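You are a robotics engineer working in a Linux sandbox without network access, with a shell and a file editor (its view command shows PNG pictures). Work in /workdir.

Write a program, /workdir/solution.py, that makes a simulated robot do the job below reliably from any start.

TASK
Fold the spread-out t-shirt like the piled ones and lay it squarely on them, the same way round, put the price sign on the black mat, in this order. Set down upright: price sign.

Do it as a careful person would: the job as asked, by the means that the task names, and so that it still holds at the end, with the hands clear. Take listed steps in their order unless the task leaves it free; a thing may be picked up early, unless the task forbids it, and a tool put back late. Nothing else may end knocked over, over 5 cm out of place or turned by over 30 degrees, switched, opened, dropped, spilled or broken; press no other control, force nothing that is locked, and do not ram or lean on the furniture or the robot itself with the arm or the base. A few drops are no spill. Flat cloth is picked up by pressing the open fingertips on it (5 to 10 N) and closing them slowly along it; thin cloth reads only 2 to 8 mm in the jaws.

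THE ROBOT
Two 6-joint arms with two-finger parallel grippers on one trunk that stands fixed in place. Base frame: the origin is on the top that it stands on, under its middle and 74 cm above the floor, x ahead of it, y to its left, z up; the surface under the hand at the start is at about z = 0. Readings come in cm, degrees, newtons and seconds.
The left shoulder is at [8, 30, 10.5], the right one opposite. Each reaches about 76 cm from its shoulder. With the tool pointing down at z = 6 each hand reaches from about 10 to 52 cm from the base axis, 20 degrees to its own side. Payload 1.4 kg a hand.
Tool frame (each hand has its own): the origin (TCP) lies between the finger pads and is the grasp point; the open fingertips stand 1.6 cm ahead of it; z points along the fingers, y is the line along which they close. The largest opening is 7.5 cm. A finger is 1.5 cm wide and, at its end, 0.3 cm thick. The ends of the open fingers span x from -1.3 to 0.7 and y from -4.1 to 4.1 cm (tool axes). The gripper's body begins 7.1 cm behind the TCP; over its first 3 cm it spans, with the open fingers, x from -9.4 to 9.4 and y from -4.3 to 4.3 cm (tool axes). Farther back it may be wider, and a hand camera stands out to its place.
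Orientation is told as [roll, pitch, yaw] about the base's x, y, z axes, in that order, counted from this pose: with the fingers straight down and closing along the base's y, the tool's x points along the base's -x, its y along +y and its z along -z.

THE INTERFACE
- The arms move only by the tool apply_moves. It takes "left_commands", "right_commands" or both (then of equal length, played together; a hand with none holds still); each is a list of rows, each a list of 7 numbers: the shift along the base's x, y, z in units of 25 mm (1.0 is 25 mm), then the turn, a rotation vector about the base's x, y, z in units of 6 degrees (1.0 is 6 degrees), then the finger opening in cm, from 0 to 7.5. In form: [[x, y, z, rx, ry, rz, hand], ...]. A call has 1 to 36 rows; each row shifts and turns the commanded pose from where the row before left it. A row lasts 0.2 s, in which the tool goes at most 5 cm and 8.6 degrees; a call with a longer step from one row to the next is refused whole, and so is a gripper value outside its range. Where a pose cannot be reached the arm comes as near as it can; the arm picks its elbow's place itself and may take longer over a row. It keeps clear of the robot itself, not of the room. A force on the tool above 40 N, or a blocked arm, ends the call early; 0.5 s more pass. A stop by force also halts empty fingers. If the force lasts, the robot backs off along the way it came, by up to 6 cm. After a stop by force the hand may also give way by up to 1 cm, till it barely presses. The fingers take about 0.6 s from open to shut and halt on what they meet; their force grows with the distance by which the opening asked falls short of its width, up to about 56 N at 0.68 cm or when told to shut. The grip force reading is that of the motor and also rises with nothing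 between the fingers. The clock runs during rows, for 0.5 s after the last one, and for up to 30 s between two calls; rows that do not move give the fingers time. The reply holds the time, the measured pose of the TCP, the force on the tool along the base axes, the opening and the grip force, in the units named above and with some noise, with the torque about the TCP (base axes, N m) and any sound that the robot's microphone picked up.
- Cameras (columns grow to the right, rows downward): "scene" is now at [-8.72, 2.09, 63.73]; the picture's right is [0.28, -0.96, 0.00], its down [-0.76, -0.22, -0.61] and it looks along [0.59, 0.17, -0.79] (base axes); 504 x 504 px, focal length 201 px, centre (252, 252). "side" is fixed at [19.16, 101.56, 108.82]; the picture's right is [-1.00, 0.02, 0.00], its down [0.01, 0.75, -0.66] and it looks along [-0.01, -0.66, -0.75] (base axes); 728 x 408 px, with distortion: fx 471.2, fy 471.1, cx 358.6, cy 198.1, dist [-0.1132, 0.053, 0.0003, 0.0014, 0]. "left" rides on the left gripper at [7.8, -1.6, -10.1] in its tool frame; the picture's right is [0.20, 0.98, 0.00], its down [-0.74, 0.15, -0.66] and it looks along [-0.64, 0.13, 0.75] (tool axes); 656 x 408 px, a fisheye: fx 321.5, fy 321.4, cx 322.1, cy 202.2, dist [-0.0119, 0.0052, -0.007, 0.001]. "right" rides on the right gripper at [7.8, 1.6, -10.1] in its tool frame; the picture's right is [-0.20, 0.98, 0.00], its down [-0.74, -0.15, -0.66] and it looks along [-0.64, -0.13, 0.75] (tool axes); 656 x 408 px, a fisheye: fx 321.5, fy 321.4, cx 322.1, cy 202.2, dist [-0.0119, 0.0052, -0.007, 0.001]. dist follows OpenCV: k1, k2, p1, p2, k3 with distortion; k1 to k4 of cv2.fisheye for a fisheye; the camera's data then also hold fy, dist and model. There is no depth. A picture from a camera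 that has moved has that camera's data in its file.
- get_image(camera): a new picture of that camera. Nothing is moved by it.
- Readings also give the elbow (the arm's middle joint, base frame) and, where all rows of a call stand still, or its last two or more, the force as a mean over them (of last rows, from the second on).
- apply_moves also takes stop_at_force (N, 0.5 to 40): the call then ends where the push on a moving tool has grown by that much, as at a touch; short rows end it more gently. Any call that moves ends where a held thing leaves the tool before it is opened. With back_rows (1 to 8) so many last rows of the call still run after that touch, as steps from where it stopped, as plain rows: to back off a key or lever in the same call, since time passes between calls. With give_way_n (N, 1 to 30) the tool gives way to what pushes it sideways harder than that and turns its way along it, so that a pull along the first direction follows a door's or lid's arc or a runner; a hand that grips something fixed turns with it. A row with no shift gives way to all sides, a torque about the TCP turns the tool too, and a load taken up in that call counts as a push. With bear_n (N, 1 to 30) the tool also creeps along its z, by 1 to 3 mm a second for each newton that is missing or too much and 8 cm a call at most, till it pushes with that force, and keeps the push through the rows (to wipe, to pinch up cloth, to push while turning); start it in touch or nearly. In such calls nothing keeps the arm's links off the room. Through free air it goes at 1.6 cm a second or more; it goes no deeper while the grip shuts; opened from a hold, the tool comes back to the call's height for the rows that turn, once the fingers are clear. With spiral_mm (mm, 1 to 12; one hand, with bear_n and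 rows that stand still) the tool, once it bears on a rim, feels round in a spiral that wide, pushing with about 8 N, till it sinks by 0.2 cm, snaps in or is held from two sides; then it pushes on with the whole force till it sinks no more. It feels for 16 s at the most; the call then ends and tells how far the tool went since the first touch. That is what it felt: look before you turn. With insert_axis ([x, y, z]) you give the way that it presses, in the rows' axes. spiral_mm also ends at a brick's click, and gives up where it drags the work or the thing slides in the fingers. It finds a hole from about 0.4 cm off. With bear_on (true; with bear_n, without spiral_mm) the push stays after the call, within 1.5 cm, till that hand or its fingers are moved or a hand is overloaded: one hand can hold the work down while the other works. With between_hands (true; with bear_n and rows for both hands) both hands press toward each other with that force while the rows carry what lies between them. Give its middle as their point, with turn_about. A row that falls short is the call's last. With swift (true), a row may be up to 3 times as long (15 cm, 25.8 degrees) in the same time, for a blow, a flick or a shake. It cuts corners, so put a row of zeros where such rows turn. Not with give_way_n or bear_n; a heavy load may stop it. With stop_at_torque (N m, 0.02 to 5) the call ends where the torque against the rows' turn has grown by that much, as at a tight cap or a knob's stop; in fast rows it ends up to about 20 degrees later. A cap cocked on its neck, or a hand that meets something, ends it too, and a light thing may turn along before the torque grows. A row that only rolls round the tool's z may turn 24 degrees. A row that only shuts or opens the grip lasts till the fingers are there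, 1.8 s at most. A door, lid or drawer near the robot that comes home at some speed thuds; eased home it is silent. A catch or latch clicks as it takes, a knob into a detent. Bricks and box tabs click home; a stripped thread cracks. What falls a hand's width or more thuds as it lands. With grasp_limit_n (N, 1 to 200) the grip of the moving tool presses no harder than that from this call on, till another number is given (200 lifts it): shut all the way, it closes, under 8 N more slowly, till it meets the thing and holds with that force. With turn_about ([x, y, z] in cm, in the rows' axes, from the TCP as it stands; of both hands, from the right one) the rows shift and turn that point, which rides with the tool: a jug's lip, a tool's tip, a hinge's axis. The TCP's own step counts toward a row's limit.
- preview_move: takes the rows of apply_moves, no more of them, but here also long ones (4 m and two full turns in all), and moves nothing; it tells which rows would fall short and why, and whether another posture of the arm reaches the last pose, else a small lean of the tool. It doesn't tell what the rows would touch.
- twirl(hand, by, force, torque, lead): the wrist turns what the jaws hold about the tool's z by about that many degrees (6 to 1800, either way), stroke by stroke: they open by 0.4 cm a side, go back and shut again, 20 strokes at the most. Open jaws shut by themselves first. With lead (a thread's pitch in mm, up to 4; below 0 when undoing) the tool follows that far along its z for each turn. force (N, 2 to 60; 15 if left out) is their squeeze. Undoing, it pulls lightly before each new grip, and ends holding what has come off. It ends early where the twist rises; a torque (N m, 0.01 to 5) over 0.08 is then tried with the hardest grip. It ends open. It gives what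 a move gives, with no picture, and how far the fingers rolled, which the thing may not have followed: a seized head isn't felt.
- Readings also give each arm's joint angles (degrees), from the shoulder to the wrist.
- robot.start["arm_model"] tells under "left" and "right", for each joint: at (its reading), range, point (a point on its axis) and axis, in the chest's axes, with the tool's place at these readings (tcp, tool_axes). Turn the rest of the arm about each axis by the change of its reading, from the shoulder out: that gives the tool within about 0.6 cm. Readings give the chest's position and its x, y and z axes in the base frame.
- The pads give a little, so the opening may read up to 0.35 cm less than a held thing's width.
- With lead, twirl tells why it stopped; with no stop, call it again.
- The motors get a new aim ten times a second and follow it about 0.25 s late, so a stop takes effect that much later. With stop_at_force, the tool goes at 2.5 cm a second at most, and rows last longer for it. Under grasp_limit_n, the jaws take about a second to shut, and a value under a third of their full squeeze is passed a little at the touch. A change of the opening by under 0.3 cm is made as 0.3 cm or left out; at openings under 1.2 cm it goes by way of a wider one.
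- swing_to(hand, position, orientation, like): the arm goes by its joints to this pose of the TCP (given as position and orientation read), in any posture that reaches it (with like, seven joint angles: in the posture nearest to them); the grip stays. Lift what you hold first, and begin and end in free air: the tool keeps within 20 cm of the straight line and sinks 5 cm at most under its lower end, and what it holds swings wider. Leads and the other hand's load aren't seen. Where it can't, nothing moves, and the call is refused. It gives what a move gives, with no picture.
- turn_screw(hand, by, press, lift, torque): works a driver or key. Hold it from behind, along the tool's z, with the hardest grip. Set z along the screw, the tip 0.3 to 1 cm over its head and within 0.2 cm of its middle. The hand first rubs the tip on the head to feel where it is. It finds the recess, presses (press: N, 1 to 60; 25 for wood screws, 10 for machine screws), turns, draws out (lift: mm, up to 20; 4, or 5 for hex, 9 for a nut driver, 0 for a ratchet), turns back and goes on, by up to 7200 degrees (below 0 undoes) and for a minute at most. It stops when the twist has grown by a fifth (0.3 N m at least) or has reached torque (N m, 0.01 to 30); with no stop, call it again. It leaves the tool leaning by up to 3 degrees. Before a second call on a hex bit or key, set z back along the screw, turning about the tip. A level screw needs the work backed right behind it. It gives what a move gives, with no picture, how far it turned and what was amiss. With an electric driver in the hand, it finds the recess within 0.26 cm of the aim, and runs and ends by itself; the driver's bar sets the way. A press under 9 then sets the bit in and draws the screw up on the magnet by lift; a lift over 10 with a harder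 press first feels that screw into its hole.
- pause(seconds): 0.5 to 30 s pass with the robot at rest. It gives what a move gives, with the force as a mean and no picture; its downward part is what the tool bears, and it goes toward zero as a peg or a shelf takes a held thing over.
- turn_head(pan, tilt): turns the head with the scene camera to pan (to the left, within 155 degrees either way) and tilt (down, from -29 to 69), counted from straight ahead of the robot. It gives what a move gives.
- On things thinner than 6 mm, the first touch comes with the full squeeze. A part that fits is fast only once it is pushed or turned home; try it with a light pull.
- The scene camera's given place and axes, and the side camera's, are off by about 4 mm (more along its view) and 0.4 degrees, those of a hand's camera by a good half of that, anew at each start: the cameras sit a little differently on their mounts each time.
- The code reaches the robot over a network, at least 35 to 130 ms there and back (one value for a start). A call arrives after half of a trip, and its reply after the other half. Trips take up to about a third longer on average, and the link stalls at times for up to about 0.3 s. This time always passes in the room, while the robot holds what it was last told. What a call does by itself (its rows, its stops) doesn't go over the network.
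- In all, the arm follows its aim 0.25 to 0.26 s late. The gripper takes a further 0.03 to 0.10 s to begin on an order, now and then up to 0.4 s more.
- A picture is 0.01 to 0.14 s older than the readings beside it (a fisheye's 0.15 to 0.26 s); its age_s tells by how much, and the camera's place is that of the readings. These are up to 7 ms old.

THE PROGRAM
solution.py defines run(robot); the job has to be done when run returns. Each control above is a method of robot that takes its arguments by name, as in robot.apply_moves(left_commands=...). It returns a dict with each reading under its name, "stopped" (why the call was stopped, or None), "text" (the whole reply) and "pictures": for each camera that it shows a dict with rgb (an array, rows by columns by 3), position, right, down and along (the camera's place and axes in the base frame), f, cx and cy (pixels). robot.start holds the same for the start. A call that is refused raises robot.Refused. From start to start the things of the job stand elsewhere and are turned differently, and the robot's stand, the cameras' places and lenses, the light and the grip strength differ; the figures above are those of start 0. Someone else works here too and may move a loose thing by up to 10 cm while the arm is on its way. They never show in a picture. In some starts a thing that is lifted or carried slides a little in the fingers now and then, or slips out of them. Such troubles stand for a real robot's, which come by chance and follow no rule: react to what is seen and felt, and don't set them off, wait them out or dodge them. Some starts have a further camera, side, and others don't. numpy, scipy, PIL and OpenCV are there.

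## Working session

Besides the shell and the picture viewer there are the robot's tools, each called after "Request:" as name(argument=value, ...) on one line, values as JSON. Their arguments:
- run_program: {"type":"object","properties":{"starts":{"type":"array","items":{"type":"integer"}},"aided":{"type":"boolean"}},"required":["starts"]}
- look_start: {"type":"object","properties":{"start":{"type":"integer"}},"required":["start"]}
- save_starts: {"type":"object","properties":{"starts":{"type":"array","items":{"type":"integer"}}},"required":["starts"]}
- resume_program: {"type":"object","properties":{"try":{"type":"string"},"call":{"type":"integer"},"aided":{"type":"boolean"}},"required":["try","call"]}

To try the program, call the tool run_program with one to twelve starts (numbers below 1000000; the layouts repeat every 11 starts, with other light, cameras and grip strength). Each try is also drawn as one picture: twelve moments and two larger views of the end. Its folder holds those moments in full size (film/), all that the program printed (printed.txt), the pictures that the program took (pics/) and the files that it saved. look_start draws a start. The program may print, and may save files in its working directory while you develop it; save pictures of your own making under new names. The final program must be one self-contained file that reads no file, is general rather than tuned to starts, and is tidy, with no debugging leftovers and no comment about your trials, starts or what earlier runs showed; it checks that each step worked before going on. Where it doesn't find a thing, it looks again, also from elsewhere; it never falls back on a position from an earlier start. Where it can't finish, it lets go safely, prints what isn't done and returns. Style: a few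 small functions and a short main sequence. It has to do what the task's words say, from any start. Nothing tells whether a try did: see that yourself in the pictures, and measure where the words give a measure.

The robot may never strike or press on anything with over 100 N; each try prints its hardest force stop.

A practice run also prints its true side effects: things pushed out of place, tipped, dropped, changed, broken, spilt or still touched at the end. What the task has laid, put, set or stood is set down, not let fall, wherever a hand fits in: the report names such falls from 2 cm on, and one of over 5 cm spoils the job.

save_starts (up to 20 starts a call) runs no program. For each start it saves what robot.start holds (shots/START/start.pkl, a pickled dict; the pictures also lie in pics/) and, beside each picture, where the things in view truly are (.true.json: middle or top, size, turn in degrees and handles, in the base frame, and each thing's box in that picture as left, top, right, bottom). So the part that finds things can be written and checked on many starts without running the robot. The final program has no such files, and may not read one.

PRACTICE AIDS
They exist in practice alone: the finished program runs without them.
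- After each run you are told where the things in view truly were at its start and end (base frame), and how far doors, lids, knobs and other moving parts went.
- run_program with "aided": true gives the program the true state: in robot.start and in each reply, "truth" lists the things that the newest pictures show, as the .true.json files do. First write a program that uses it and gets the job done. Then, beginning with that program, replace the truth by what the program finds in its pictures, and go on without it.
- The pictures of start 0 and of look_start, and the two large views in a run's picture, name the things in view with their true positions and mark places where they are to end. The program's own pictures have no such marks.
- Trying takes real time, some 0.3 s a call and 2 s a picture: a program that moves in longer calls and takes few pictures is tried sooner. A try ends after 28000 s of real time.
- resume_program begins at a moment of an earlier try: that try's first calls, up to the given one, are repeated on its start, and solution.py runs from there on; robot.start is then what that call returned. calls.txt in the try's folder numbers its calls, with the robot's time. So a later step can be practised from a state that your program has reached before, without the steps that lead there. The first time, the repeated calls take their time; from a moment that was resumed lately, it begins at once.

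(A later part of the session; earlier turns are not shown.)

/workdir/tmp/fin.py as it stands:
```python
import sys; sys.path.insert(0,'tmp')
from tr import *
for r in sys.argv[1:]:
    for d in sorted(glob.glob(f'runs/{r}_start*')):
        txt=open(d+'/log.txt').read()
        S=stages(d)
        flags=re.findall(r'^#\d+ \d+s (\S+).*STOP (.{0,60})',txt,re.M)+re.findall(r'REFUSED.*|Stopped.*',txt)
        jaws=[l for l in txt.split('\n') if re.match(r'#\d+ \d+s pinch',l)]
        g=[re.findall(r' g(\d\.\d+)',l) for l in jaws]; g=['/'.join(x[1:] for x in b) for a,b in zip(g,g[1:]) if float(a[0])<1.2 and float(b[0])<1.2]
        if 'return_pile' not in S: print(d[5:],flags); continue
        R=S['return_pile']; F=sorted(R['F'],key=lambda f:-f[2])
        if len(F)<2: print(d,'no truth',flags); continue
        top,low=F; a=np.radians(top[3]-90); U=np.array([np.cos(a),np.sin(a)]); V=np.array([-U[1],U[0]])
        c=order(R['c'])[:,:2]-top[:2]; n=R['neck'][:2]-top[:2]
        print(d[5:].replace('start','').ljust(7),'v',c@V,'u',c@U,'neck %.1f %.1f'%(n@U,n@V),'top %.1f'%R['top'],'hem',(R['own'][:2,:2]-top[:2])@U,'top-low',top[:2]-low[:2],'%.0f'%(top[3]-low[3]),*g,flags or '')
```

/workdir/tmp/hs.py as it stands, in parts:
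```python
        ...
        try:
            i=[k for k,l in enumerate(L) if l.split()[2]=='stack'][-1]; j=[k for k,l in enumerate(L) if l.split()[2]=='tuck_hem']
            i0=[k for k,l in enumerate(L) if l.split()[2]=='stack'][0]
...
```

```bash
cd /workdir; sed -n 305,410p main.py; cat tmp/tr.py; grep -n "stack" runs/035_start13/log.txt | cut -c1-200 | head -30
```

```text
    for _ in range(4):
        u, v = points @ way(angle), points @ way(angle + 90)
        near, far = np.percentile(u, [.05, 99.5])
        cuts = np.arange(near + skip * (far - near), far - 2.5)
        sides = np.array([np.percentile(v[abs(u - cut) < 1], [0, 100]) for cut in cuts])
        middle, half = sides.mean(1), len(cuts) // 2
        change = np.degrees(np.arctan(np.median(middle[-half:] - middle[:half]) / (len(cuts) - half)))
        angle += change
    angle -= change
    right, left = np.median(sides, 0)
    far = np.median([u[abs(v - cut) < 1].max() for cut in np.arange(right + 1, left - 1)])
    return Box((near + far) / 2 * way(angle) + (right + left) / 2 * way(angle + 90), angle, far - near, left - right)


def find_garment(cam, guess, heights, skip=.15, region=True):
    """The red garment that lies nearest to the guessed place."""
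    found = [GRID[filled_out(patch) if heights == STACK else patch] for patch in cloths(cam, heights, region)]
    return found and outline(min(found, key=lambda p: apart(p.mean(0), guess.centre)), guess.angle, skip)


def find_shirt_and_pile(cam):
    shirts, piles = cloths(cam, FLAT), cloths(cam, PILE)
    if len(piles) == 2:
        shirt, pile = outline(GRID[shirts[-1]], 0, .52), outline(GRID[piles[0]], 0)
        return 1 < pile.length / pile.width < 1.5 and (shirt, pile)


def find_sign(cam, guess=None):
    """The sign's top: of the brown rectangles of its size, the one with the sharpest edges; near a guess less will do."""
    def mean(plan, part):
        return plan.take(cells[:, None] + offsets[part], mode='clip').mean(1)
    red, blue, light = plans = np.nan_to_num(tints(cam, SIGN_HEIGHT))
    brown = (light < -.1) & (red + blue > .03) & ((red + blue < .55) | (light < -1.2)) & (red - blue > -.17)
    favour = np.interp(np.linalg.norm(GRID - (guess.centre if guess else 1e3), axis=2), (3, 14), (1.6, 1))
    free = (GRID[..., 0] < 45) & (np.linalg.norm(abs(GRID) - (6, 30, 0), axis=2) > 6)
    cells = np.flatnonzero(free & ((light > -1.25) | (favour > 1.5)) & (ndimage.uniform_filter(brown * 1., 9) > .6))
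    slopes, patch = np.array(np.gradient(plans, axis=(1, 2))), GRID[:41, :41] - GRID[20, 20]
    offsets = np.int32(np.round(patch @ [GRID.shape[1], 1, 0] / CELL))
    best, sign = .6, None
    for angle in range(0, 180, 3):
        u, v = way(angle), way(angle + 90)
        score = favour.take(cells) * mean(brown, (abs(patch @ u) < 3.6) & (abs(patch @ v) < 1.2)) ** 3
        for across, along, half, span in (u, v, 4, 1.6), (v, u, 1.6, 4):
            edges = np.minimum(abs(np.tensordot(across[:2], slopes, 1)).sum(0) / .2, 1)
            for side in half, -half:
                score *= mean(edges, (abs(patch @ across - side) < CELL) & (abs(patch @ along) < span)) ** (span / 4)
        if score.max(initial=0) > best:
            best, sign = score.max(), Box(GRID.reshape(-1, 3)[cells[score.argmax()]], angle)
    P['score'] = best
    return sign


def find_mat(cam):
    red, blue, light = tints(cam, .2)
    for patch in (patch for limit in (.12, .2, .3) for patch in blobs((light < -.5) & (red < limit))):
        centre, size, angle = cv2.minAreaRect(np.float32(GRID[patch][:, :2]))
        if 8.8 < min(size) and max(size) < 13 and patch.sum() * CELL ** 2 > .93 * size[0] * size[1]:
            return Box(centre, angle + 90 * (size[0] < size[1]))


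def look(bot, what, find, *args, across=None):
    """Finds a thing with the head camera, if need be with the arms and the head turned elsewhere."""
    pan, tilt = bot.robot.start['head pan, tilt']
    for arm, more in (across, 0), ('left', 8), ('right', -12), (None, -6):
        bot.rest(arm)
        bot.robot.turn_head(pan=pan + more, tilt=tilt)
        found = find(bot.snap('scene'), *args)
        if found:
            return found
    raise Trouble(f'{what} is not to be seen')


# Calibration

def shirt_distances(cam):
    """The spread shirt's middle, and a plan of how far outside the shirt each cell lies."""
    for shirt in cloths(cam, FLAT)[-1:]:
        outside, inside = ndimage.distance_transform_edt(~shirt), ndimage.distance_transform_edt(shirt)
        return GRID[shirt].mean(0), ndimage.gaussian_filter((outside - inside) * CELL, 1.5)


def border_rays(cam):
    """The directions in which a camera sees red cloth border on bare wood."""
    red, blue, light = tints(cam, *FLAT)
    masks = (red > .25) & (blue > .15) & (light > -1.6), (red < .25) & (blue < .1) & (light > -.5)
    cloth, wood = (ndimage.distance_transform_edt(~ndimage.binary_opening(mask, np.ones((3, 3)))) for mask in masks)
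    rays = GRID[(cloth + wood < 5) & (abs(cloth - wood) < 1.1)] + UP * FLAT - cam['position']
    return rays / np.linalg.norm(rays, axis=1, keepdims=True)


def fit_faults(arm, start, shots, distances):
    """Gives the arm the joint errors with which its camera's rays meet the shirt's outline."""
    def misses(guess):
        arm.faults, arm.shift = guess[:5], guess[5:8] + start[0] - arm.bend(*start, guess[:5])[0]
        found = []
        for read, cam, rays in shots:
            true = arm.true(*read)
            eye, rays = ridden(cam, read, true)['position'], (true[1] * read[1].inv()).apply(rays)
            lengths = (FLAT - eye[2]) / np.minimum(rays[:, 2], -.02)
            cells = (eye + rays * lengths[:, None] - GRID[0, 0]).T[:2] / CELL
            gaps = ndimage.map_coordinates(distances, cells, order=1, mode='nearest') - guess[8]
            found.append(gaps * 20 / lengths * abs(rays[:, 2]))
        return np.concatenate(found)
    guess, doubt = np.zeros(9), np.array([.2] * 5 + [1] * 4)
    for cut in 3, 1.5, .7, .4:
        near = abs(misses(guess)) < cut
import sys,re,glob,numpy as np
np.set_printoptions(precision=1,suppress=True,linewidth=200)
def stages(d):
    who='';T=None;out={};F=[]
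    for l in open(d+'/log.txt'):
        if l.startswith('#') and 'rest' not in l and ' pic ' not in l: who=l.split()[2].split('<')[-1]
        if ' pic scene' in l: F=[]
        if 'T shirt' in l:
            n=np.array(re.findall(r'-?\d+\.\d+',l),float); T=dict(c=n[:12].reshape(4,3),top=n[12],own=n[13:25].reshape(4,3),neck=n[25:28])
        if 'T folded' in l: F.append(np.array(re.findall(r'-?\d+\.\d+',l),float))
        m=re.search(r'SEEN the (shirt|pile) <\[ *(\S+) +(\S+) *\] a=(\S+) (\S+)x(\S+)>',l)
        if m and (m[1]=='shirt' or who!='tuck_hem'): out[who]=dict(T,seen=np.array(m.groups()[1:],float),F=F)
    return out
def lat(p,seen):
    a=np.radians(seen[2]); return (p[...,:2]-seen[:2])@[-np.sin(a),np.cos(a)]
def order(c):
    c=c[np.argsort(c[:,0])]; n,f=c[:2],c[2:]; return np.r_[n[np.argsort(n[:,1])],f[np.argsort(f[:,1])]]
if __name__=='__main__':
  for r in sys.argv[1:]:
    for d in sorted(glob.glob(f'runs/{r}_start*')):
        S=stages(d)
        if 'stack' not in S: continue
        st=S['bring']['seen']; pl=S['fetch_pile']['seen']
        print(d[5:].replace('start','').ljust(7),'strip',lat(order(S['bring']['c']),st),'%.1f'%lat(S['bring']['neck'],st),'pack',lat(order(S['tuck_hem']['c']),st),'%.1f'%lat(S['tuck_hem']['neck'],st),
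              'pile a%.1f v%.1f'%(pl[2]-st[2],lat(pl,st)),'stack',lat(order(S['stack']['c']),pl),'%.1f'%lat(S['stack']['neck'],pl))
161:#140 301s pinch<pinch_across<stack |l [30.4 18.  12.2] k-1 t30 F[5 0 3] g7.47 |r [29.2  2.9 11.3] k0 t17 F[-4 -4 -2] g2.52
162:#141 302s pinch<pinch_across<stack |l [30.  18.1  5.8] k-0 t30 F[0 0 2] g4.48 |r [29.3  3.1  5.1] k-0 t18 F[-1  0  2] g4.51
163:#142 304s pinch<pinch_across<stack |l [30.6 17.1  2.5] k1 t31 F[1 2 4] g4.48 |r [29.9  3.9  2.5] k-1 t18 F[0 0 2] g4.51
164:#143 307s pinch<pinch_across<stack |l [30.7 17.   1.9] k1 t31 F[-2  2  8] g4.48 |r [29.9  4.1  1.8] k-1 t19 F[0 0 8] g4.51
165:#144 329s pinch<pinch_across<stack |l [31.6 16.4  2. ] k3 t33 F[-1  1  6] g0.70 |r [30.2  4.8  1.7] k-1 t21 F[-1  0  8] g0.70
166:#145 330s pinch<pinch_across<stack |l [31.6 16.4  2. ] k3 t33 F[-1  0  5] g0.70 |r [30.2  4.8  1.7] k-1 t21 F[0 0 8] g0.70
167:#146 335s stack<stack |l [55.5 16.2  7.1] k4 t31 F[-4  0 -1] g0.67 |r [53.7  3.5  6.4] k-14 t34 F[-12  -6  -2] g0.70
168:#147 336s let_go<stack<stack |l [57.5 16.2 13.4] k12 t36 F[6 0 3] g2.48 |r [56.5  3.5 11.5] k-21 t42 F[ 0  0 -2] g2.52
```

```bash
cd /workdir; sed -i "s/l.split()\[2\]=='stack'/l.split()[2] in ('stack','stack<stack')/g" tmp/hs.py; python3 tmp/hs.py 035 034; python3 tmp/fin.py 035; python3 tmp/tr.py 035
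```

```text
035_13  tuck yaw   1.7 neck  1.0 | hem-pinch [ 1.8 -0.1] hem after [13.1  3. ] | yaw  -4.5  -5.7 v -0.1  0.2 span 11.6 12.7 z [7.1 6.4] neck  0.8 ->  1.6
035_16  tuck yaw   6.3 neck  1.7 | hem-pinch [2.7 0.8] hem after [3.  2.6] | yaw  -1.5   5.1 v  0.6  0.0 span 11.0 12.3 z [6.9 6.7] neck  2.8 -> -0.4
035_19  tuck yaw   4.5 neck  0.9 | hem-pinch [ 1.3 -0.7] hem after [1.3 1.8] | yaw  -2.9  -1.1 v  0.2 -0.1 span 11.5 12.8 z [6.6 6.2] neck  0.4 -> -0.6
035_23  tuck yaw   1.7 neck  0.5 | hem-pinch [-0.7 -2.2] hem after [2.8 3.1] | yaw  -2.1  -3.1 v -0.3 -0.2 span 13.1 14.0 z [6.8 6.6] neck  0.8 ->  1.3
035_24  tuck yaw   2.4 neck  0.9 | hem-pinch [-0.3 -2.2] hem after [3.3 4.4] | yaw  -4.1  -2.8 v -0.5 -0.1 span 11.4 12.1 z [7.1 6.6] neck  0.2 ->  0.5
035_25  tuck yaw   4.1 neck  1.1 | hem-pinch [ 1.6 -1.4] hem after [2.8 3. ] | yaw  -7.2  -3.9 v -0.1  0.1 span 10.8 11.9 z [7.  6.3] neck  1.0 ->  0.8
035_26  tuck yaw   2.7 neck  1.2 | hem-pinch [ 0.5 -1.3] hem after [4.7 4.5] | yaw  -2.5   0.7 v  0.4 -0.3 span 11.4 12.1 z [6.7 6.2] neck  2.1 ->  1.0
035_27  tuck yaw   4.0 neck  1.3 | hem-pinch [-0.8 -2. ] hem after [3.7 3.3] | yaw  -3.1  -1.2 v  0.2 -0.1 span 11.4 12.5 z [6.9 7.1] neck  1.5 ->  0.7
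035_28  tuck yaw   2.8 neck  0.3 | hem-pinch [ 1.3 -2.2] hem after [12.2  3.2] | yaw  -4.0  -1.9 v -0.1 -0.1 span 11.5 12.1 z [7.1 6.9] neck -0.7 -> -2.4
035_29  tuck yaw   2.6 neck  0.5 | hem-pinch [1.7 0. ] hem after [1.8 2.6] | yaw  -2.4   2.1 v -0.6 -0.3 span 11.5 11.8 z [6.7 6.6] neck  0.2 -> -0.6
035_30  tuck yaw   2.5 neck  1.3 | hem-pinch [ 1.7 -1.4] hem after [3.6 3.6] | yaw  -4.6  -0.0 v  0.2 -0.1 span 11.5 12.4 z [7.  7.2] neck -0.1 -> -3.3
035_4   tuck yaw   6.4 neck  0.7 | hem-pinch [-1.4 -2.5] hem after [3.6 4.9] | yaw  -2.6   0.7 v -0.3 -0.4 span 11.2 12.2 z [7.  6.2] neck  0.2 -> -0.2
034_12  tuck yaw   0.4 neck -0.1 | hem-pinch [2.5 0.7] hem after [0.5 2.9] | yaw  -7.3  -5.6 v  1.4 -0.2 span 13.1 13.6 z [6.8 6.4] neck  3.3 ->  1.6
034_14  tuck yaw   4.8 neck  0.6 | hem-pinch [3.2 0.8] hem after [1.7 2.5] | yaw  -6.2  -1.7 v  0.9 -0.0 span 11.8 12.5 z [6.8 6.6] neck  1.8 -> -1.1
034_15  tuck yaw   3.4 neck  1.1 | hem-pinch [ 0.7 -1.6] hem after [2.7 2.9] | yaw  -4.0   0.9 v  1.0  0.1 span 13.3 14.2 z [6.5 6.1] neck  1.2 -> -0.3
034_17  tuck yaw   4.2 neck -0.3 | hem-pinch [2.9 1.7] hem after [1.9 2.8] | yaw  -5.5  -4.1 v  1.1  0.2 span 12.4 12.7 z [7.  7.1] neck  3.0 ->  1.1
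034_20  tuck yaw   4.9 neck  0.3 | hem-pinch [ 1.2 -1.4] hem after [3.  3.2] | yaw  -5.1  -0.0 v  0.7 -0.0 span 14.1 15.1 z [6.7 6.8] neck  1.4 -> -0.8
034_21  tuck yaw  -0.6 neck  1.4 | hem-pinch [ 1.5 -1.7] hem after [0.4 2.5] | yaw  -6.6  -0.9 v  1.5 -0.1 span 14.7 16.3 z [6.7 6.1] neck  0.8 -> -1.0
034_22  tuck yaw   0.5 neck  0.9 | hem-pinch [-0.1 -1.3] hem after [2.8 3.1] | yaw  -4.3  -1.8 v  0.5  0.1 span 13.7 15.4 z [6.8 6.6] neck  2.1 ->  1.9
034_7   tuck yaw   3.2 neck  0.8 | hem-pinch [ 2.1 -1.1] hem after [1.9 3. ] | yaw  -6.4  -0.4 v  1.3  0.0 span 12.7 13.8 z [6.7 6.3] neck  1.8 -> -0.8
[0.07, 1.0, -0.33, 0.7] 1.3341195757147164 0.6870163241474697
035_13  v [-8.1 11.8 -8.3  8.7] u [-11.   -9.8   8.7   9.4] neck -12.1 2.5 top 8.3 hem [ 1.3 -9.1] top-low [ 1.9 -0.1] 0 .30/.44 .30/.30 .70/.63 .70/.70 [('take_sign<move_sign', 'None time_s: 58.1 left_position: [9.81, -13.42, 3.55] left_o')]
035_16  v [-9.6  8.6 -8.   9.3] u [ -9.2 -11.3  10.7   9.8] neck -11.4 0.1 top 7.6 hem [-8. -9.] top-low [1.  0.5] -4 .32/.34 .53/.31 .66/.74 .82/.80 [('take_sign<move_sign', 'None time_s: 341.1 left_position: [2.61, -11.74, 3.47] left_')]
035_19  v [-10.2  10.1  -8.7   8.7] u [-8.2 -9.5 10.7 10.9] neck -10.4 -0.0 top 7.3 hem [-8.7 -8.7] top-low [1.3 0.6] -3 .48/.48 .46/.44 .63/.65 .71/.77 [('push<return_pile', 'stopped in row 2 (left hand): the force on the tool passed i')]
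035_23  v [-8.2 11.  -7.7  9.4] u [-8.3 -8.7 12.2 12.1] neck -9.7 2.5 top 7.2 hem [-6.6 -6.8] top-low [ 1.1 -0.2] 0 .28/.41 .28/.41 .67/.67 .62/.81 [('carry_sign<move_sign', 'None time_s: 361.8 left_position: [7.94, -12.16, 4.78] left_'), ('carry_sign<move_sign', 'None time_s: 362.6 left_position: [7.92, -12.15, 4.6] left_o'), ('touch<carry_sign<move_sign', 'None time_s: 363.4 left_position: [7.91, -12.25, 4.59] left_')]
035_24  v [-7.6 11.5 -7.5  9.6] u [-9.9 -9.3 11.1 11.5] neck -10.7 1.8 top 7.1 hem [-7.  -6.4] top-low [1.  0.1] 1 .46/.32 .30/.46 .73/.78 .62/.59 
035_25  v [-8.2 11.1 -8.8  8.2] u [-10.3  -9.3   9.9  11.6] neck -10.8 1.6 top 7.4 hem [-7.9 -7.9] top-low [1.4 0.1] 0 .54/.34 .31/.58 .68/.71 .82/.78 [('take_sign<move_sign', 'None time_s: 413.1 left_position: [1.74, -14.19, 3.68] left_')]
035_26  v [-8.2 10.2 -8.2  9.2] u [-10.  -10.7  11.4  11. ] neck -11.4 2.4 top 7.1 hem [-6.3 -7.2] top-low [1.5 0.2] 0 .29/.36 .29/.50 .72/.70 .82/.79 
035_27  v [-8.1 10.  -8.3  8.3] u [-10.7  -9.9  10.6  10.8] neck -11.1 1.7 top 7.5 hem [-7.2 -7.9] top-low [1.2 0.6] -2 .53/.33 .26/.30 .79/.69 [('pinch<pinch_across<stack', 'stopped in row 6 (left hand): the held thing left the tool; ')]
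035_28  v [-8.9  9.8 -8.8  8. ] u [-11.8 -12.6   7.    8.6] neck -12.5 0.1 top 8.2 hem [-0.8 -9.1] top-low [ 3.1 -0.2] -3 .29/.35 .29/.45 .61/.70 .58/.90 
035_29  v [-7.6  8.8 -7.9  8.7] u [-8.8 -9.8 11.5 11.8] neck -9.9 1.1 top 7.3 hem [-7.8 -7.3] top-low [1.1 0. ] 0 .29/.35 .28/.50 .70/.74 .85/.85 
035_30  v [-11.2   7.6  -8.2   9.7] u [ -8.2 -11.3  11.5   9.3] neck -11.0 -2.1 top 7.4 hem [-7.1 -7.5] top-low [1.1 1.1] -6 .44/.46 .29/.32 .55/.53 [('pinch<pinch_across<stack', 'stopped in row 6 (right hand): the held thing left the tool;')]
035_4   v [-8.   9.8 -9.1  8.4] u [-11.  -10.7  10.7  10.9] neck -11.8 0.9 top 7.2 hem [-8.  -7.1] top-low [1.1 0.2] 2 .39/.31 .27/.35 .70/.74 .51/.70 
035_13  strip [-8.1  9.2 -9.  10.2] 0.1 pack [-8.2 10.5 -9.6  8.9] 1.2 pile a-0.3 v0.2 stack [-9.  10.9 -8.9  8.1] 1.6
035_16  strip [-8.4  9.3 -7.9 10.3] 0.7 pack [-7.4 10.9 -7.9 11. ] 2.4 pile a0.0 v-0.4 stack [-10.2   8.1  -7.8   8.9] -0.4
035_19  strip [-8.   8.3 -9.1  9.9] -0.5 pack [-7.6 10.2 -9.2 11. ] 0.3 pile a-0.4 v-0.3 stack [-10.4   9.5  -9.    7.8] -0.6
035_23  strip [-9.1  7.9 -9.8  9.8] 0.5 pack [-8.6  6.2 -8.8  8.1] 0.9 pile a0.5 v0.5 stack [-9.4  9.8 -9.3  8.1] 1.3
035_24  strip [-7.9  8.9 -9.2  9.4] -0.0 pack [-7.7  9.8 -8.5  8.2] 0.9 pile a0.1 v0.7 stack [-9.1 10.4 -8.9  7.8] 0.5
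035_25  strip [-8.   8.6 -9.1  9.5] -0.1 pack [-7.7 10.  -8.1 11.3] 1.0 pile a0.5 v0.3 stack [-9.  10.3 -8.8  8. ] 0.8
035_26  strip [-9.   8.3 -9.   8.2] 0.6 pack [-8.   9.6 -8.8  8.2] 1.8 pile a-0.1 v-0.4 stack [-9.4  8.8 -9.5  7.2] 1.0
035_27  strip [-8.5  7.9 -8.7 10. ] 0.2 pack [-7.4  6.8 -8.5  8.7] 1.5 pile a0.0 v-0.0 stack [-9.2  9.1 -8.6  7.6] 0.7
035_28  strip [-9.4  9.2 -8.6  9. ] -0.9 pack [-9.3  9.4 -8.7  8.8] -0.6 pile a0.6 v0.5 stack [-11.1   7.2  -8.5   8.1] -2.4
035_29  strip [-7.8  7.6 -9.6  9.4] 0.0 pack [-7.4  8.2 -9.  10.1] 0.5 pile a0.3 v0.6 stack [-9.3  7.1 -9.1  6.9] -0.6
035_30  strip [-8.3  8.  -9.3  9.4] -1.2 pack [-7.6  9.3 -9.1  8.5] 0.1 pile a-0.7 v-0.3 stack [-11.2   6.3  -9.4   8.2] -3.3
035_4   strip [-8.5  8.9 -9.3  9.5] 0.2 pack [-8.1  9.6 -8.3  8. ] 0.8 pile a-0.4 v0.4 stack [-9.2  9.3 -9.6  7.6] -0.2
```

```bash
cd /workdir; ls; ls tmp | head -100; sed -n 120,185p runs/035_start13/log.txt | cut -c1-260; grep CAL runs/035_start13/log.txt
```

```text
chk.py
crops.py
dev.py
fake.py
kin.py
lib.py
main.py
mk.sh
model.txt
old
pics
quiet.py
runs
seq.py
sheet.py
shots
solution.py
start0
steps.py
strip.py
tmp
tools.py
tops.py
vis.py
x1.py
x2.py
x3.py
x4.py
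c1.py
c2.py
c3.py
c4.py
c5.py
c6.py
cl.py
cor.py
cu.py
ds.py
fin.py
hs.py
hs2.py
hs3.py
k1.py
k2.py
k3.py
m1.py
m2.py
main_025.py
main_033.py
main_034.py
matchk.py
pl.py
pnp.py
ref.pkl
scenes.png
sg.py
sg10.py
sg11.py
sg2.py
sg3.py
sg4.py
sg5.py
sg6.py
sg7.py
sg8.py
sg9.py
sh.py
sides.png
st.py
st2.py
tr.py
tv.py
tv2.py
tv3.py
v1.py
v2.py
v3.py
v4.py
v5.py
z.png
z1.png
z2.png
#106 250s pinch<pinch_across<tuck_hem |l [32.5 16.3  1.2] k4 t33 F[-1  1  5] g0.70 |r [31.3  4.7  1. ] k-1 t21 F[0 1 7] g0.63
#107 252s tuck_hem |l [19.  17.3 12.3] k2 t32 F[2 2 2] g0.70 |r [17.4  4.4 10.7] k1 t17 F[3 6 3] g0.63
#108 254s tuck_hem |l [30.6 17.5  3.1] k-0 t30 F[ 0 -1  3] g0.70 |r [29.6  3.8  3. ] k-0 t18 F[0 1 3] g0.63
#109 256s let_go<tuck_hem |l [32.9 17.1 10. ] k1 t30 F[ 0 -1 -3] g2.52 |r [31.8  4.3 10. ] k-1 t19 F[-2 -2 -3] g2.52
#110 261s rest<look<look |l [15.1 57.9 14.8] k1 t1 F[-2 -6 -3] g2.52 |r [ 19.4 -55.7  13.9] k-0 t2 F[-2  3 -3] g2.52
#113 pic scene
    T shirt [[31.7, 0.7, 0.7], [32.5, 19.2, 2.4], [12.3, 21.5, 1.6], [10.7, 2.9, 0.1]] 4.2 own [[32.0, 6.2, 0.2], [31.5, 14.4, 0.1], [16.9, 7.9, 0.5], [20.9, 16.0, 0.1]] neck [10.0, 12.3, 0.3]
    T price  [10.0, 56.4, 3.0] 80.0 0
    T folded [44.2, 52.2, 3.1] 91.0 0
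    T folded [43.1, 52.9, 1.0] 89.0 0
  SEEN the shirt <[20.9 11. ] a=-6.4 23.0x18.4>
#114 265s rest<look<look |l [15.  57.8 14.8] k1 t1 F[-1 -6 -2] g2.52 |r [ 19.4 -55.7  14. ] k-0 t2 F[-1  2 -1] g2.52
#117 pic scene
    T shirt [[31.7, 0.7, 0.7], [32.5, 19.2, 2.4], [12.3, 21.5, 1.6], [10.7, 2.9, 0.1]] 4.2 own [[32.0, 6.2, 0.2], [31.5, 14.4, 0.1], [16.9, 7.9, 0.5], [20.9, 16.0, 0.1]] neck [10.0, 12.3, 0.3]
    T price  [10.0, 56.4, 3.0] 80.0 0
    T folded [44.2, 52.2, 3.1] 91.0 0
    T folded [43.1, 52.9, 1.0] 89.0 0
  SEEN the pile <[44. 52.] a=1.7 22.3x17.4>
#118 270s push<fetch_pile |l [43.5 65.9  5.4] k-1 t18 F[-2 -2  1] g7.47
#119 271s push<fetch_pile |l [44.1 66.7  3.5] k-1 t18 F[-7 -7 -1] g7.47
#120 273s touch<push<fetch_pile |l [43.8 66.4  1.1] k0 t17 F[8 8 5] g7.47
#121 275s touch<push<fetch_pile |l [43.8 66.4  1.1] k0 t17 F[7 8 6] g7.47
#122 276s push<fetch_pile |l [43.5 65.3  1.2] k1 t15 F[-7 -7 -2] g7.47
#123 277s push<fetch_pile |l [43.4 64.   1. ] k0 t12 F[ 7 10  5] g7.47
#124 278s push<fetch_pile |l [43.8 58.4  0.9] k0 t4 F[5 9 1] g7.47
#125 279s push<fetch_pile |l [43.6 53.2  0.8] k1 t2 F[5 7 3] g7.47
#126 280s push<fetch_pile |l [44.1 50.9  0.8] k1 t2 F[6 6 2] g7.47
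#127 281s push<fetch_pile |l [44.3 46.5  0.7] k1 t1 F[6 6 2] g7.47
#128 282s push<fetch_pile |l [44.6 42.6  0.7] k1 t1 F[6 5 2] g7.47
#129 283s push<fetch_pile |l [44.9 39.   0.7] k1 t1 F[6 4 2] g7.47
#130 284s push<fetch_pile |l [45.3 35.1  0.6] k1 t1 F[6 4 1] g7.47
#131 285s push<fetch_pile |l [45.7 31.2  0.6] k1 t1 F[5 2 1] g7.47
#132 286s push<fetch_pile |l [45.9 27.4  0.7] k1 t1 F[2 2 0] g7.47
#133 288s push<fetch_pile |l [46.2 23.5  1.1] k-0 t0 F[-8  1 -2] g7.47
#134 289s push<fetch_pile |l [46.8 20.   1.3] k-0 t0 F[-8  3  0] g7.47
#135 290s push<fetch_pile |l [47.6 23.4 13.3] k-3 t3 F[ 1 -1 -2] g7.47
#136 293s rest<look<look |l [15.6 58.1 15. ] k0 t1 F[1 7 2] g7.47 |r [ 19.4 -55.7  14. ] k-0 t2 F[ 0 -1  1] g2.52
#139 pic scene
    T shirt [[31.7, 0.7, 0.7], [32.5, 19.2, 2.4], [12.3, 21.5, 1.6], [10.7, 2.9, 0.1]] 4.2 own [[32.0, 6.2, 0.2], [31.5, 14.4, 0.1], [16.9, 7.9, 0.5], [20.9, 16.0, 0.1]] neck [10.0, 12.3, 0.3]
    T price  [10.0, 56.4, 3.0] 80.0 0
  SEEN the pile <[46.9 10. ] a=-2.4 21.4x17.3>
#140 301s pinch<pinch_across<stack |l [30.4 18.  12.2] k-1 t30 F[5 0 3] g7.47 |r [29.2  2.9 11.3] k0 t17 F[-4 -4 -2] g2.52
#141 302s pinch<pinch_across<stack |l [30.  18.1  5.8] k-0 t30 F[0 0 2] g4.48 |r [29.3  3.1  5.1] k-0 t18 F[-1  0  2] g4.51
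#142 304s pinch<pinch_across<stack |l [30.6 17.1  2.5] k1 t31 F[1 2 4] g4.48 |r [29.9  3.9  2.5] k-1 t18 F[0 0 2] g4.51
#143 307s pinch<pinch_across<stack |l [30.7 17.   1.9] k1 t31 F[-2  2  8] g4.48 |r [29.9  4.1  1.8] k-1 t19 F[0 0 8] g4.51
#144 329s pinch<pinch_across<stack |l [31.6 16.4  2. ] k3 t33 F[-1  1  6] g0.70 |r [30.2  4.8  1.7] k-1 t21 F[-1  0  8] g0.70
#145 330s pinch<pinch_across<stack |l [31.6 16.4  2. ] k3 t33 F[-1  0  5] g0.70 |r [30.2  4.8  1.7] k-1 t21 F[0 0 8] g0.70
#146 335s stack<stack |l [55.5 16.2  7.1] k4 t31 F[-4  0 -1] g0.67 |r [53.7  3.5  6.4] k-14 t34 F[-12  -6  -2] g0.70
#147 336s let_go<stack<stack |l [57.5 16.2 13.4] k12 t36 F[6 0 3] g2.48 |r [56.5  3.5 11.5] k-21 t42 F[ 0  0 -2] g2.52
#148 342s rest<look<look |l [15.1 58.6 14.5] k1 t1 F[1 8 3] g2.48 |r [ 19.5 -56.1  13.6] k-0 t2 F[ 3 -4  2] g2.52
#151 pic scene
    T shirt [[56.1, 0.7, 6.3], [57.1, 17.7, 4.4], [37.8, 21.3, 5.5], [36.2, 1.4, 4.7]] 7.9 own [[48.5, 6.3, 4.3], [38.4, 13.7, 5.1], [42.0, 7.2, 4.7], [42.9, 14.3, 6.5]] neck [35.4, 12.1, 3.9]
    T price  [10.0, 56.4, 3.0] 80.0 0
  SEEN the pile <[47.1 10. ] a=-5.5 23.6x18.8>
#152 349s push<return_pile |r [45.6 -4.4  4.7] k-0 t25 F[2 1 2] g7.51
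#153 350s push<return_pile |r [46.  -4.1  2.7] k-0 t25 F[-1  0  2] g7.51
#154 352s touch<push<return_pile |r [46.1 -4.   1.1] k-1 t25 F[0 0 3] g7.51
#155 354s touch<push<return_pile |r [46.2 -4.   0.6] k-1 t25 F[3 0 6] g7.51
#156 356s touch<push<return_pile |r [46.2 -4.   0.6] k-1 t25 F[1 0 6] g7.51
#157 356s push<return_pile |r [46.  -3.4  0.7] k-1 t25 F[-6 -7  2] g7.47
#158 357s push<return_pile |r [46.1 -0.2  0.6] k-1 t24 F[-7 -8  1] g7.51
#159 359s push<return_pile |r [47.4  3.8  0.8] k-2 t25 F[-11  -9   1] g7.51
#160 360s push<return_pile |r [47.3  5.1  0.9] k-3 t25 F[ 6 -1  8] g7.51
#161 361s push<return_pile |r [46.4 10.2  1.2] k-7 t29 F[ -8 -11   2] g7.51
#162 362s push<return_pile |r [46.4 13.6  1.4] k-4 t38 F[-8 -8  2] g7.51
#163 363s push<return_pile |r [45.8 11.  12.4] k-5 t44 F[ 0  0 -2] g7.51
  CAL left [ 3.7 -1.9  0.3 -0.  -0.6] [ 0.5 -0.5  0.5] 0.8924242424242425
  CAL right [-0.5 -0.4 -1.   0.1  0.7] [ 0.2 -0.9  0.4] 0.9366091522880721
```

```bash
cd /workdir; cat tmp/sh.py; cat tmp/cu.py; python3 tmp/sh.py 035 "[13,28,16,30]"
```

```text
import sys; sys.path.insert(0,'.')
from tools import *
import seq
run=sys.argv[1]; rows=[]
S=5.5
for s in eval(sys.argv[2]):
    L=seq.looks(f'runs/{run}_start{s}')
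    def pick(w,i=-1):
        p=[p for p,x in L if x==w]; return loadpic(p[i]) if p else None
    col=[]
    for w,z,x in (('bring',.8,(5,55)),('tuck_hem',1.5,(6,38)),('fetch_pile',3,(34,60)),('stack',5.5,(32,62))):
        c=pick(w)
        im=ortho(c,z=z,x=x,y=(-5,26),s=S,grid=False) if c else np.zeros((int((x[1]-x[0])*S),int(31*S),3),'u1')
        cv2.putText(im,str(s),(3,14),0,.45,(0,0,0),1); col.append(im)
    rows.append(np.vstack(col))
cv2.imwrite('tmp/z.png',np.hstack(rows))
import sys,glob,cv2,numpy as np
run=sys.argv[1]; rows=[]
for s in eval(sys.argv[2]):
    d=f'runs/{run}_start{s}'
    ps=[p for p in sorted(glob.glob(d+'/pics/*.png')) if not p.split('/')[-1].startswith('000') and 'scene' not in p]
    n=-1; sel=[]; who=''
    for l in open(d+'/log.txt'):
        if l.startswith('#') and ' pic ' in l and 'scene' not in l:
            n+=1
            if 'close_up' in who: sel.append(ps[n])
        elif l.startswith('#') and ' pic ' not in l: who=l.split()[2]
    r=[cv2.resize(cv2.imread(p)[130:370,170:470][::-1,::-1],None,fx=1.15,fy=1.15,interpolation=cv2.INTER_CUBIC) for p in sel[:2]]
    for im in r: cv2.putText(im,str(s),(5,20),0,.7,(0,255,255),2)
    rows.append(np.hstack(r))
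cv2.imwrite("tmp/z.png",np.vstack([np.hstack(rows[i:i+2]) for i in range(0,len(rows),2)]))
```

View /workdir/tmp/z.png

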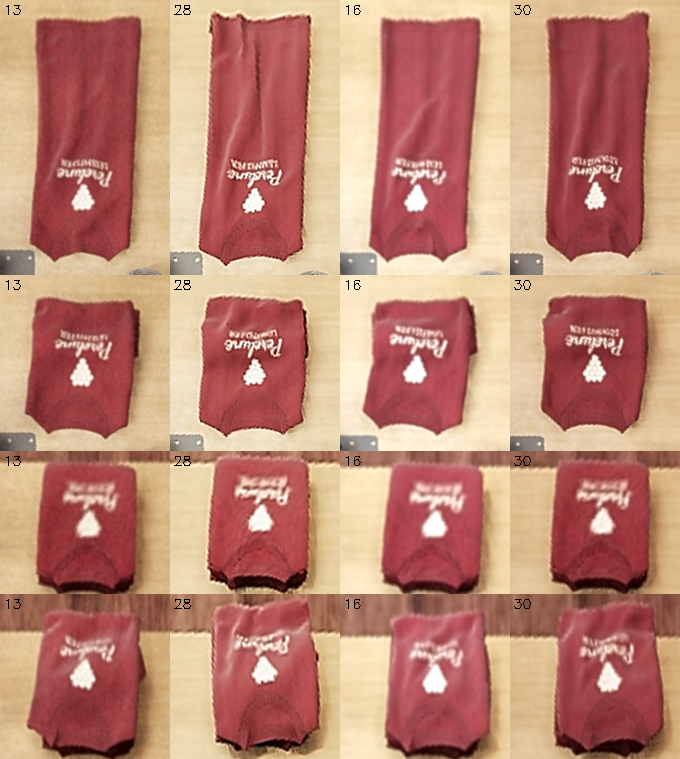

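```bash
cd /workdir; cat x4.py; sed -n 136,146p runs/035_start13/calls.txt | cut -c1-200; grep -n "T shirt" runs/035_start28/log.txt | tail -5 | cut -c1-260; grep stack runs/035_start28/log.txt | cut -c1-200
```

```text
def experiment(robot):
    bot = Bot(robot)
    bot.rest()
    s = 'left'
    arm = bot.arms[s]
    def ok(tip, turn, gap):
        path = [bot.aim[s]] + bot.route(s, (tip, turn), 14) + [(tip, turn)]
        return 'body' not in robot.preview_move(left_commands=np.array(rows_through([(p, arm.lean(p, r)) for p, r in path], gap)).tolist())['text']
    def edge(f, good, bad, turn, gap):
        for _ in range(5):
            mid = (good + bad) / 2
            if ok(f(mid), turn, gap): good = mid
            else: bad = mid
        return round(good, 1)
    for gap in 7.5, 5:
        bot.go({s: [(*bot.aim[s], gap)] * 4})
        for z in 2, 3, 4, 5:
            print('gap', gap, 'z', z,
                  'plate y: close y', edge(lambda y: np.array([6, y, z]), -11, -19, tool(-179), gap),
                  'close x', edge(lambda y: np.array([6, y, z]), -11, -21, tool(-90, 20), gap),
                  'diag', edge(lambda y: np.array([3, y, z]), -13, -21, tool(-127, 20), gap),
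                  '| mast y: close y', edge(lambda y: np.array([0, y, z]), -14, -6, tool(-179), gap),
                  'close x', edge(lambda y: np.array([1, y, z]), -14, -6, tool(-90), gap))
136 293.4 s apply_moves
137 294.5 s turn_head
138 295.6 s pause
139 295.8 s get_image
140 301.2 s apply_moves
141 302.4 s apply_moves
142 303.6 s apply_moves
143 306.6 s apply_moves
144 329.1 s apply_moves
145 330.3 s apply_moves
146 334.6 s apply_moves
191:    T shirt [[52.9, 43.4, 7.1], [56.8, 59.8, 5.5], [36.1, 64.6, 4.2], [34.3, 45.9, 3.4]] 8.2 own [[46.0, 50.0, 4.3], [38.7, 58.0, 5.1], [39.8, 51.6, 4.9], [42.6, 58.6, 6.1]] neck [34.8, 54.9, 2.3]
198:    T shirt [[52.9, 43.4, 7.1], [56.8, 59.8, 5.5], [36.1, 64.6, 4.2], [34.3, 45.9, 3.4]] 8.2 own [[46.0, 50.0, 4.3], [38.7, 58.0, 5.1], [39.8, 51.6, 4.9], [42.6, 58.6, 6.1]] neck [34.8, 54.9, 2.3]
203:    T shirt [[52.9, 43.4, 7.1], [56.8, 59.8, 5.5], [36.1, 64.6, 4.2], [34.3, 45.9, 3.4]] 8.2 own [[46.0, 50.0, 4.3], [38.7, 58.0, 5.1], [39.8, 51.6, 4.9], [42.6, 58.6, 6.1]] neck [34.8, 54.9, 2.3]
222:    T shirt [[52.9, 43.4, 7.1], [56.8, 59.8, 5.5], [36.1, 64.6, 4.2], [34.3, 45.9, 3.4]] 8.2 own [[46.0, 50.0, 4.3], [38.7, 58.0, 5.1], [39.8, 51.6, 4.9], [42.6, 58.6, 6.1]] neck [34.8, 54.9, 2.3]
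241:    T shirt [[52.9, 43.4, 7.1], [56.8, 59.8, 5.5], [36.1, 64.6, 4.2], [34.3, 45.9, 3.4]] 8.2 own [[46.0, 50.0, 4.3], [38.7, 58.0, 5.1], [39.8, 51.6, 4.9], [42.6, 58.6, 6.1]] neck [34.8, 54.9, 2.3]
#123 224s pinch<pinch_across<stack |l [30.7 17.3 11.5] k-2 t30 F[5 1 2] g7.49 |r [29.1  2.7 11.3] k-0 t17 F[-5 -6 -3] g2.50
#124 225s pinch<pinch_across<stack |l [30.3 17.3  5.5] k-1 t31 F[-1  0  2] g4.51 |r [29.2  3.   4.9] k0 t17 F[-2 -1  2] g4.48
#125 226s pinch<pinch_across<stack |l [31.2 16.6  2.2] k0 t32 F[0 2 3] g4.51 |r [30.4  3.9  2.8] k-0 t18 F[-1  1  3] g4.48
#126 229s pinch<pinch_across<stack |l [31.3 16.4  1.4] k1 t32 F[0 2 9] g4.51 |r [30.4  4.   2.1] k-0 t19 F[0 1 9] g4.48
#127 236s pinch<pinch_across<stack |l [31.7 16.   1.3] k1 t33 F[-1  1  5] g0.58 |r [30.4  4.5  2.1] k-0 t20 F[-3 -1  7] g0.90
#128 237s pinch<pinch_across<stack |l [31.7 16.   1.3] k1 t33 F[0 2 5] g0.58 |r [30.4  4.5  2.1] k-0 t20 F[-3 -1  7] g0.90
#129 242s stack<stack |l [56.  15.3  7.1] k5 t33 F[-13   0  -4] g0.58 |r [55.1  3.2  6.9] k-15 t34 F[2 2 5] g0.83
#130 244s let_go<stack<stack |l [57.6 15.3 13.5] k13 t38 F[ 2  1 -1] g2.46 |r [57.   3.  11.4] k-20 t40 F[ 2  1 -1] g2.53
```

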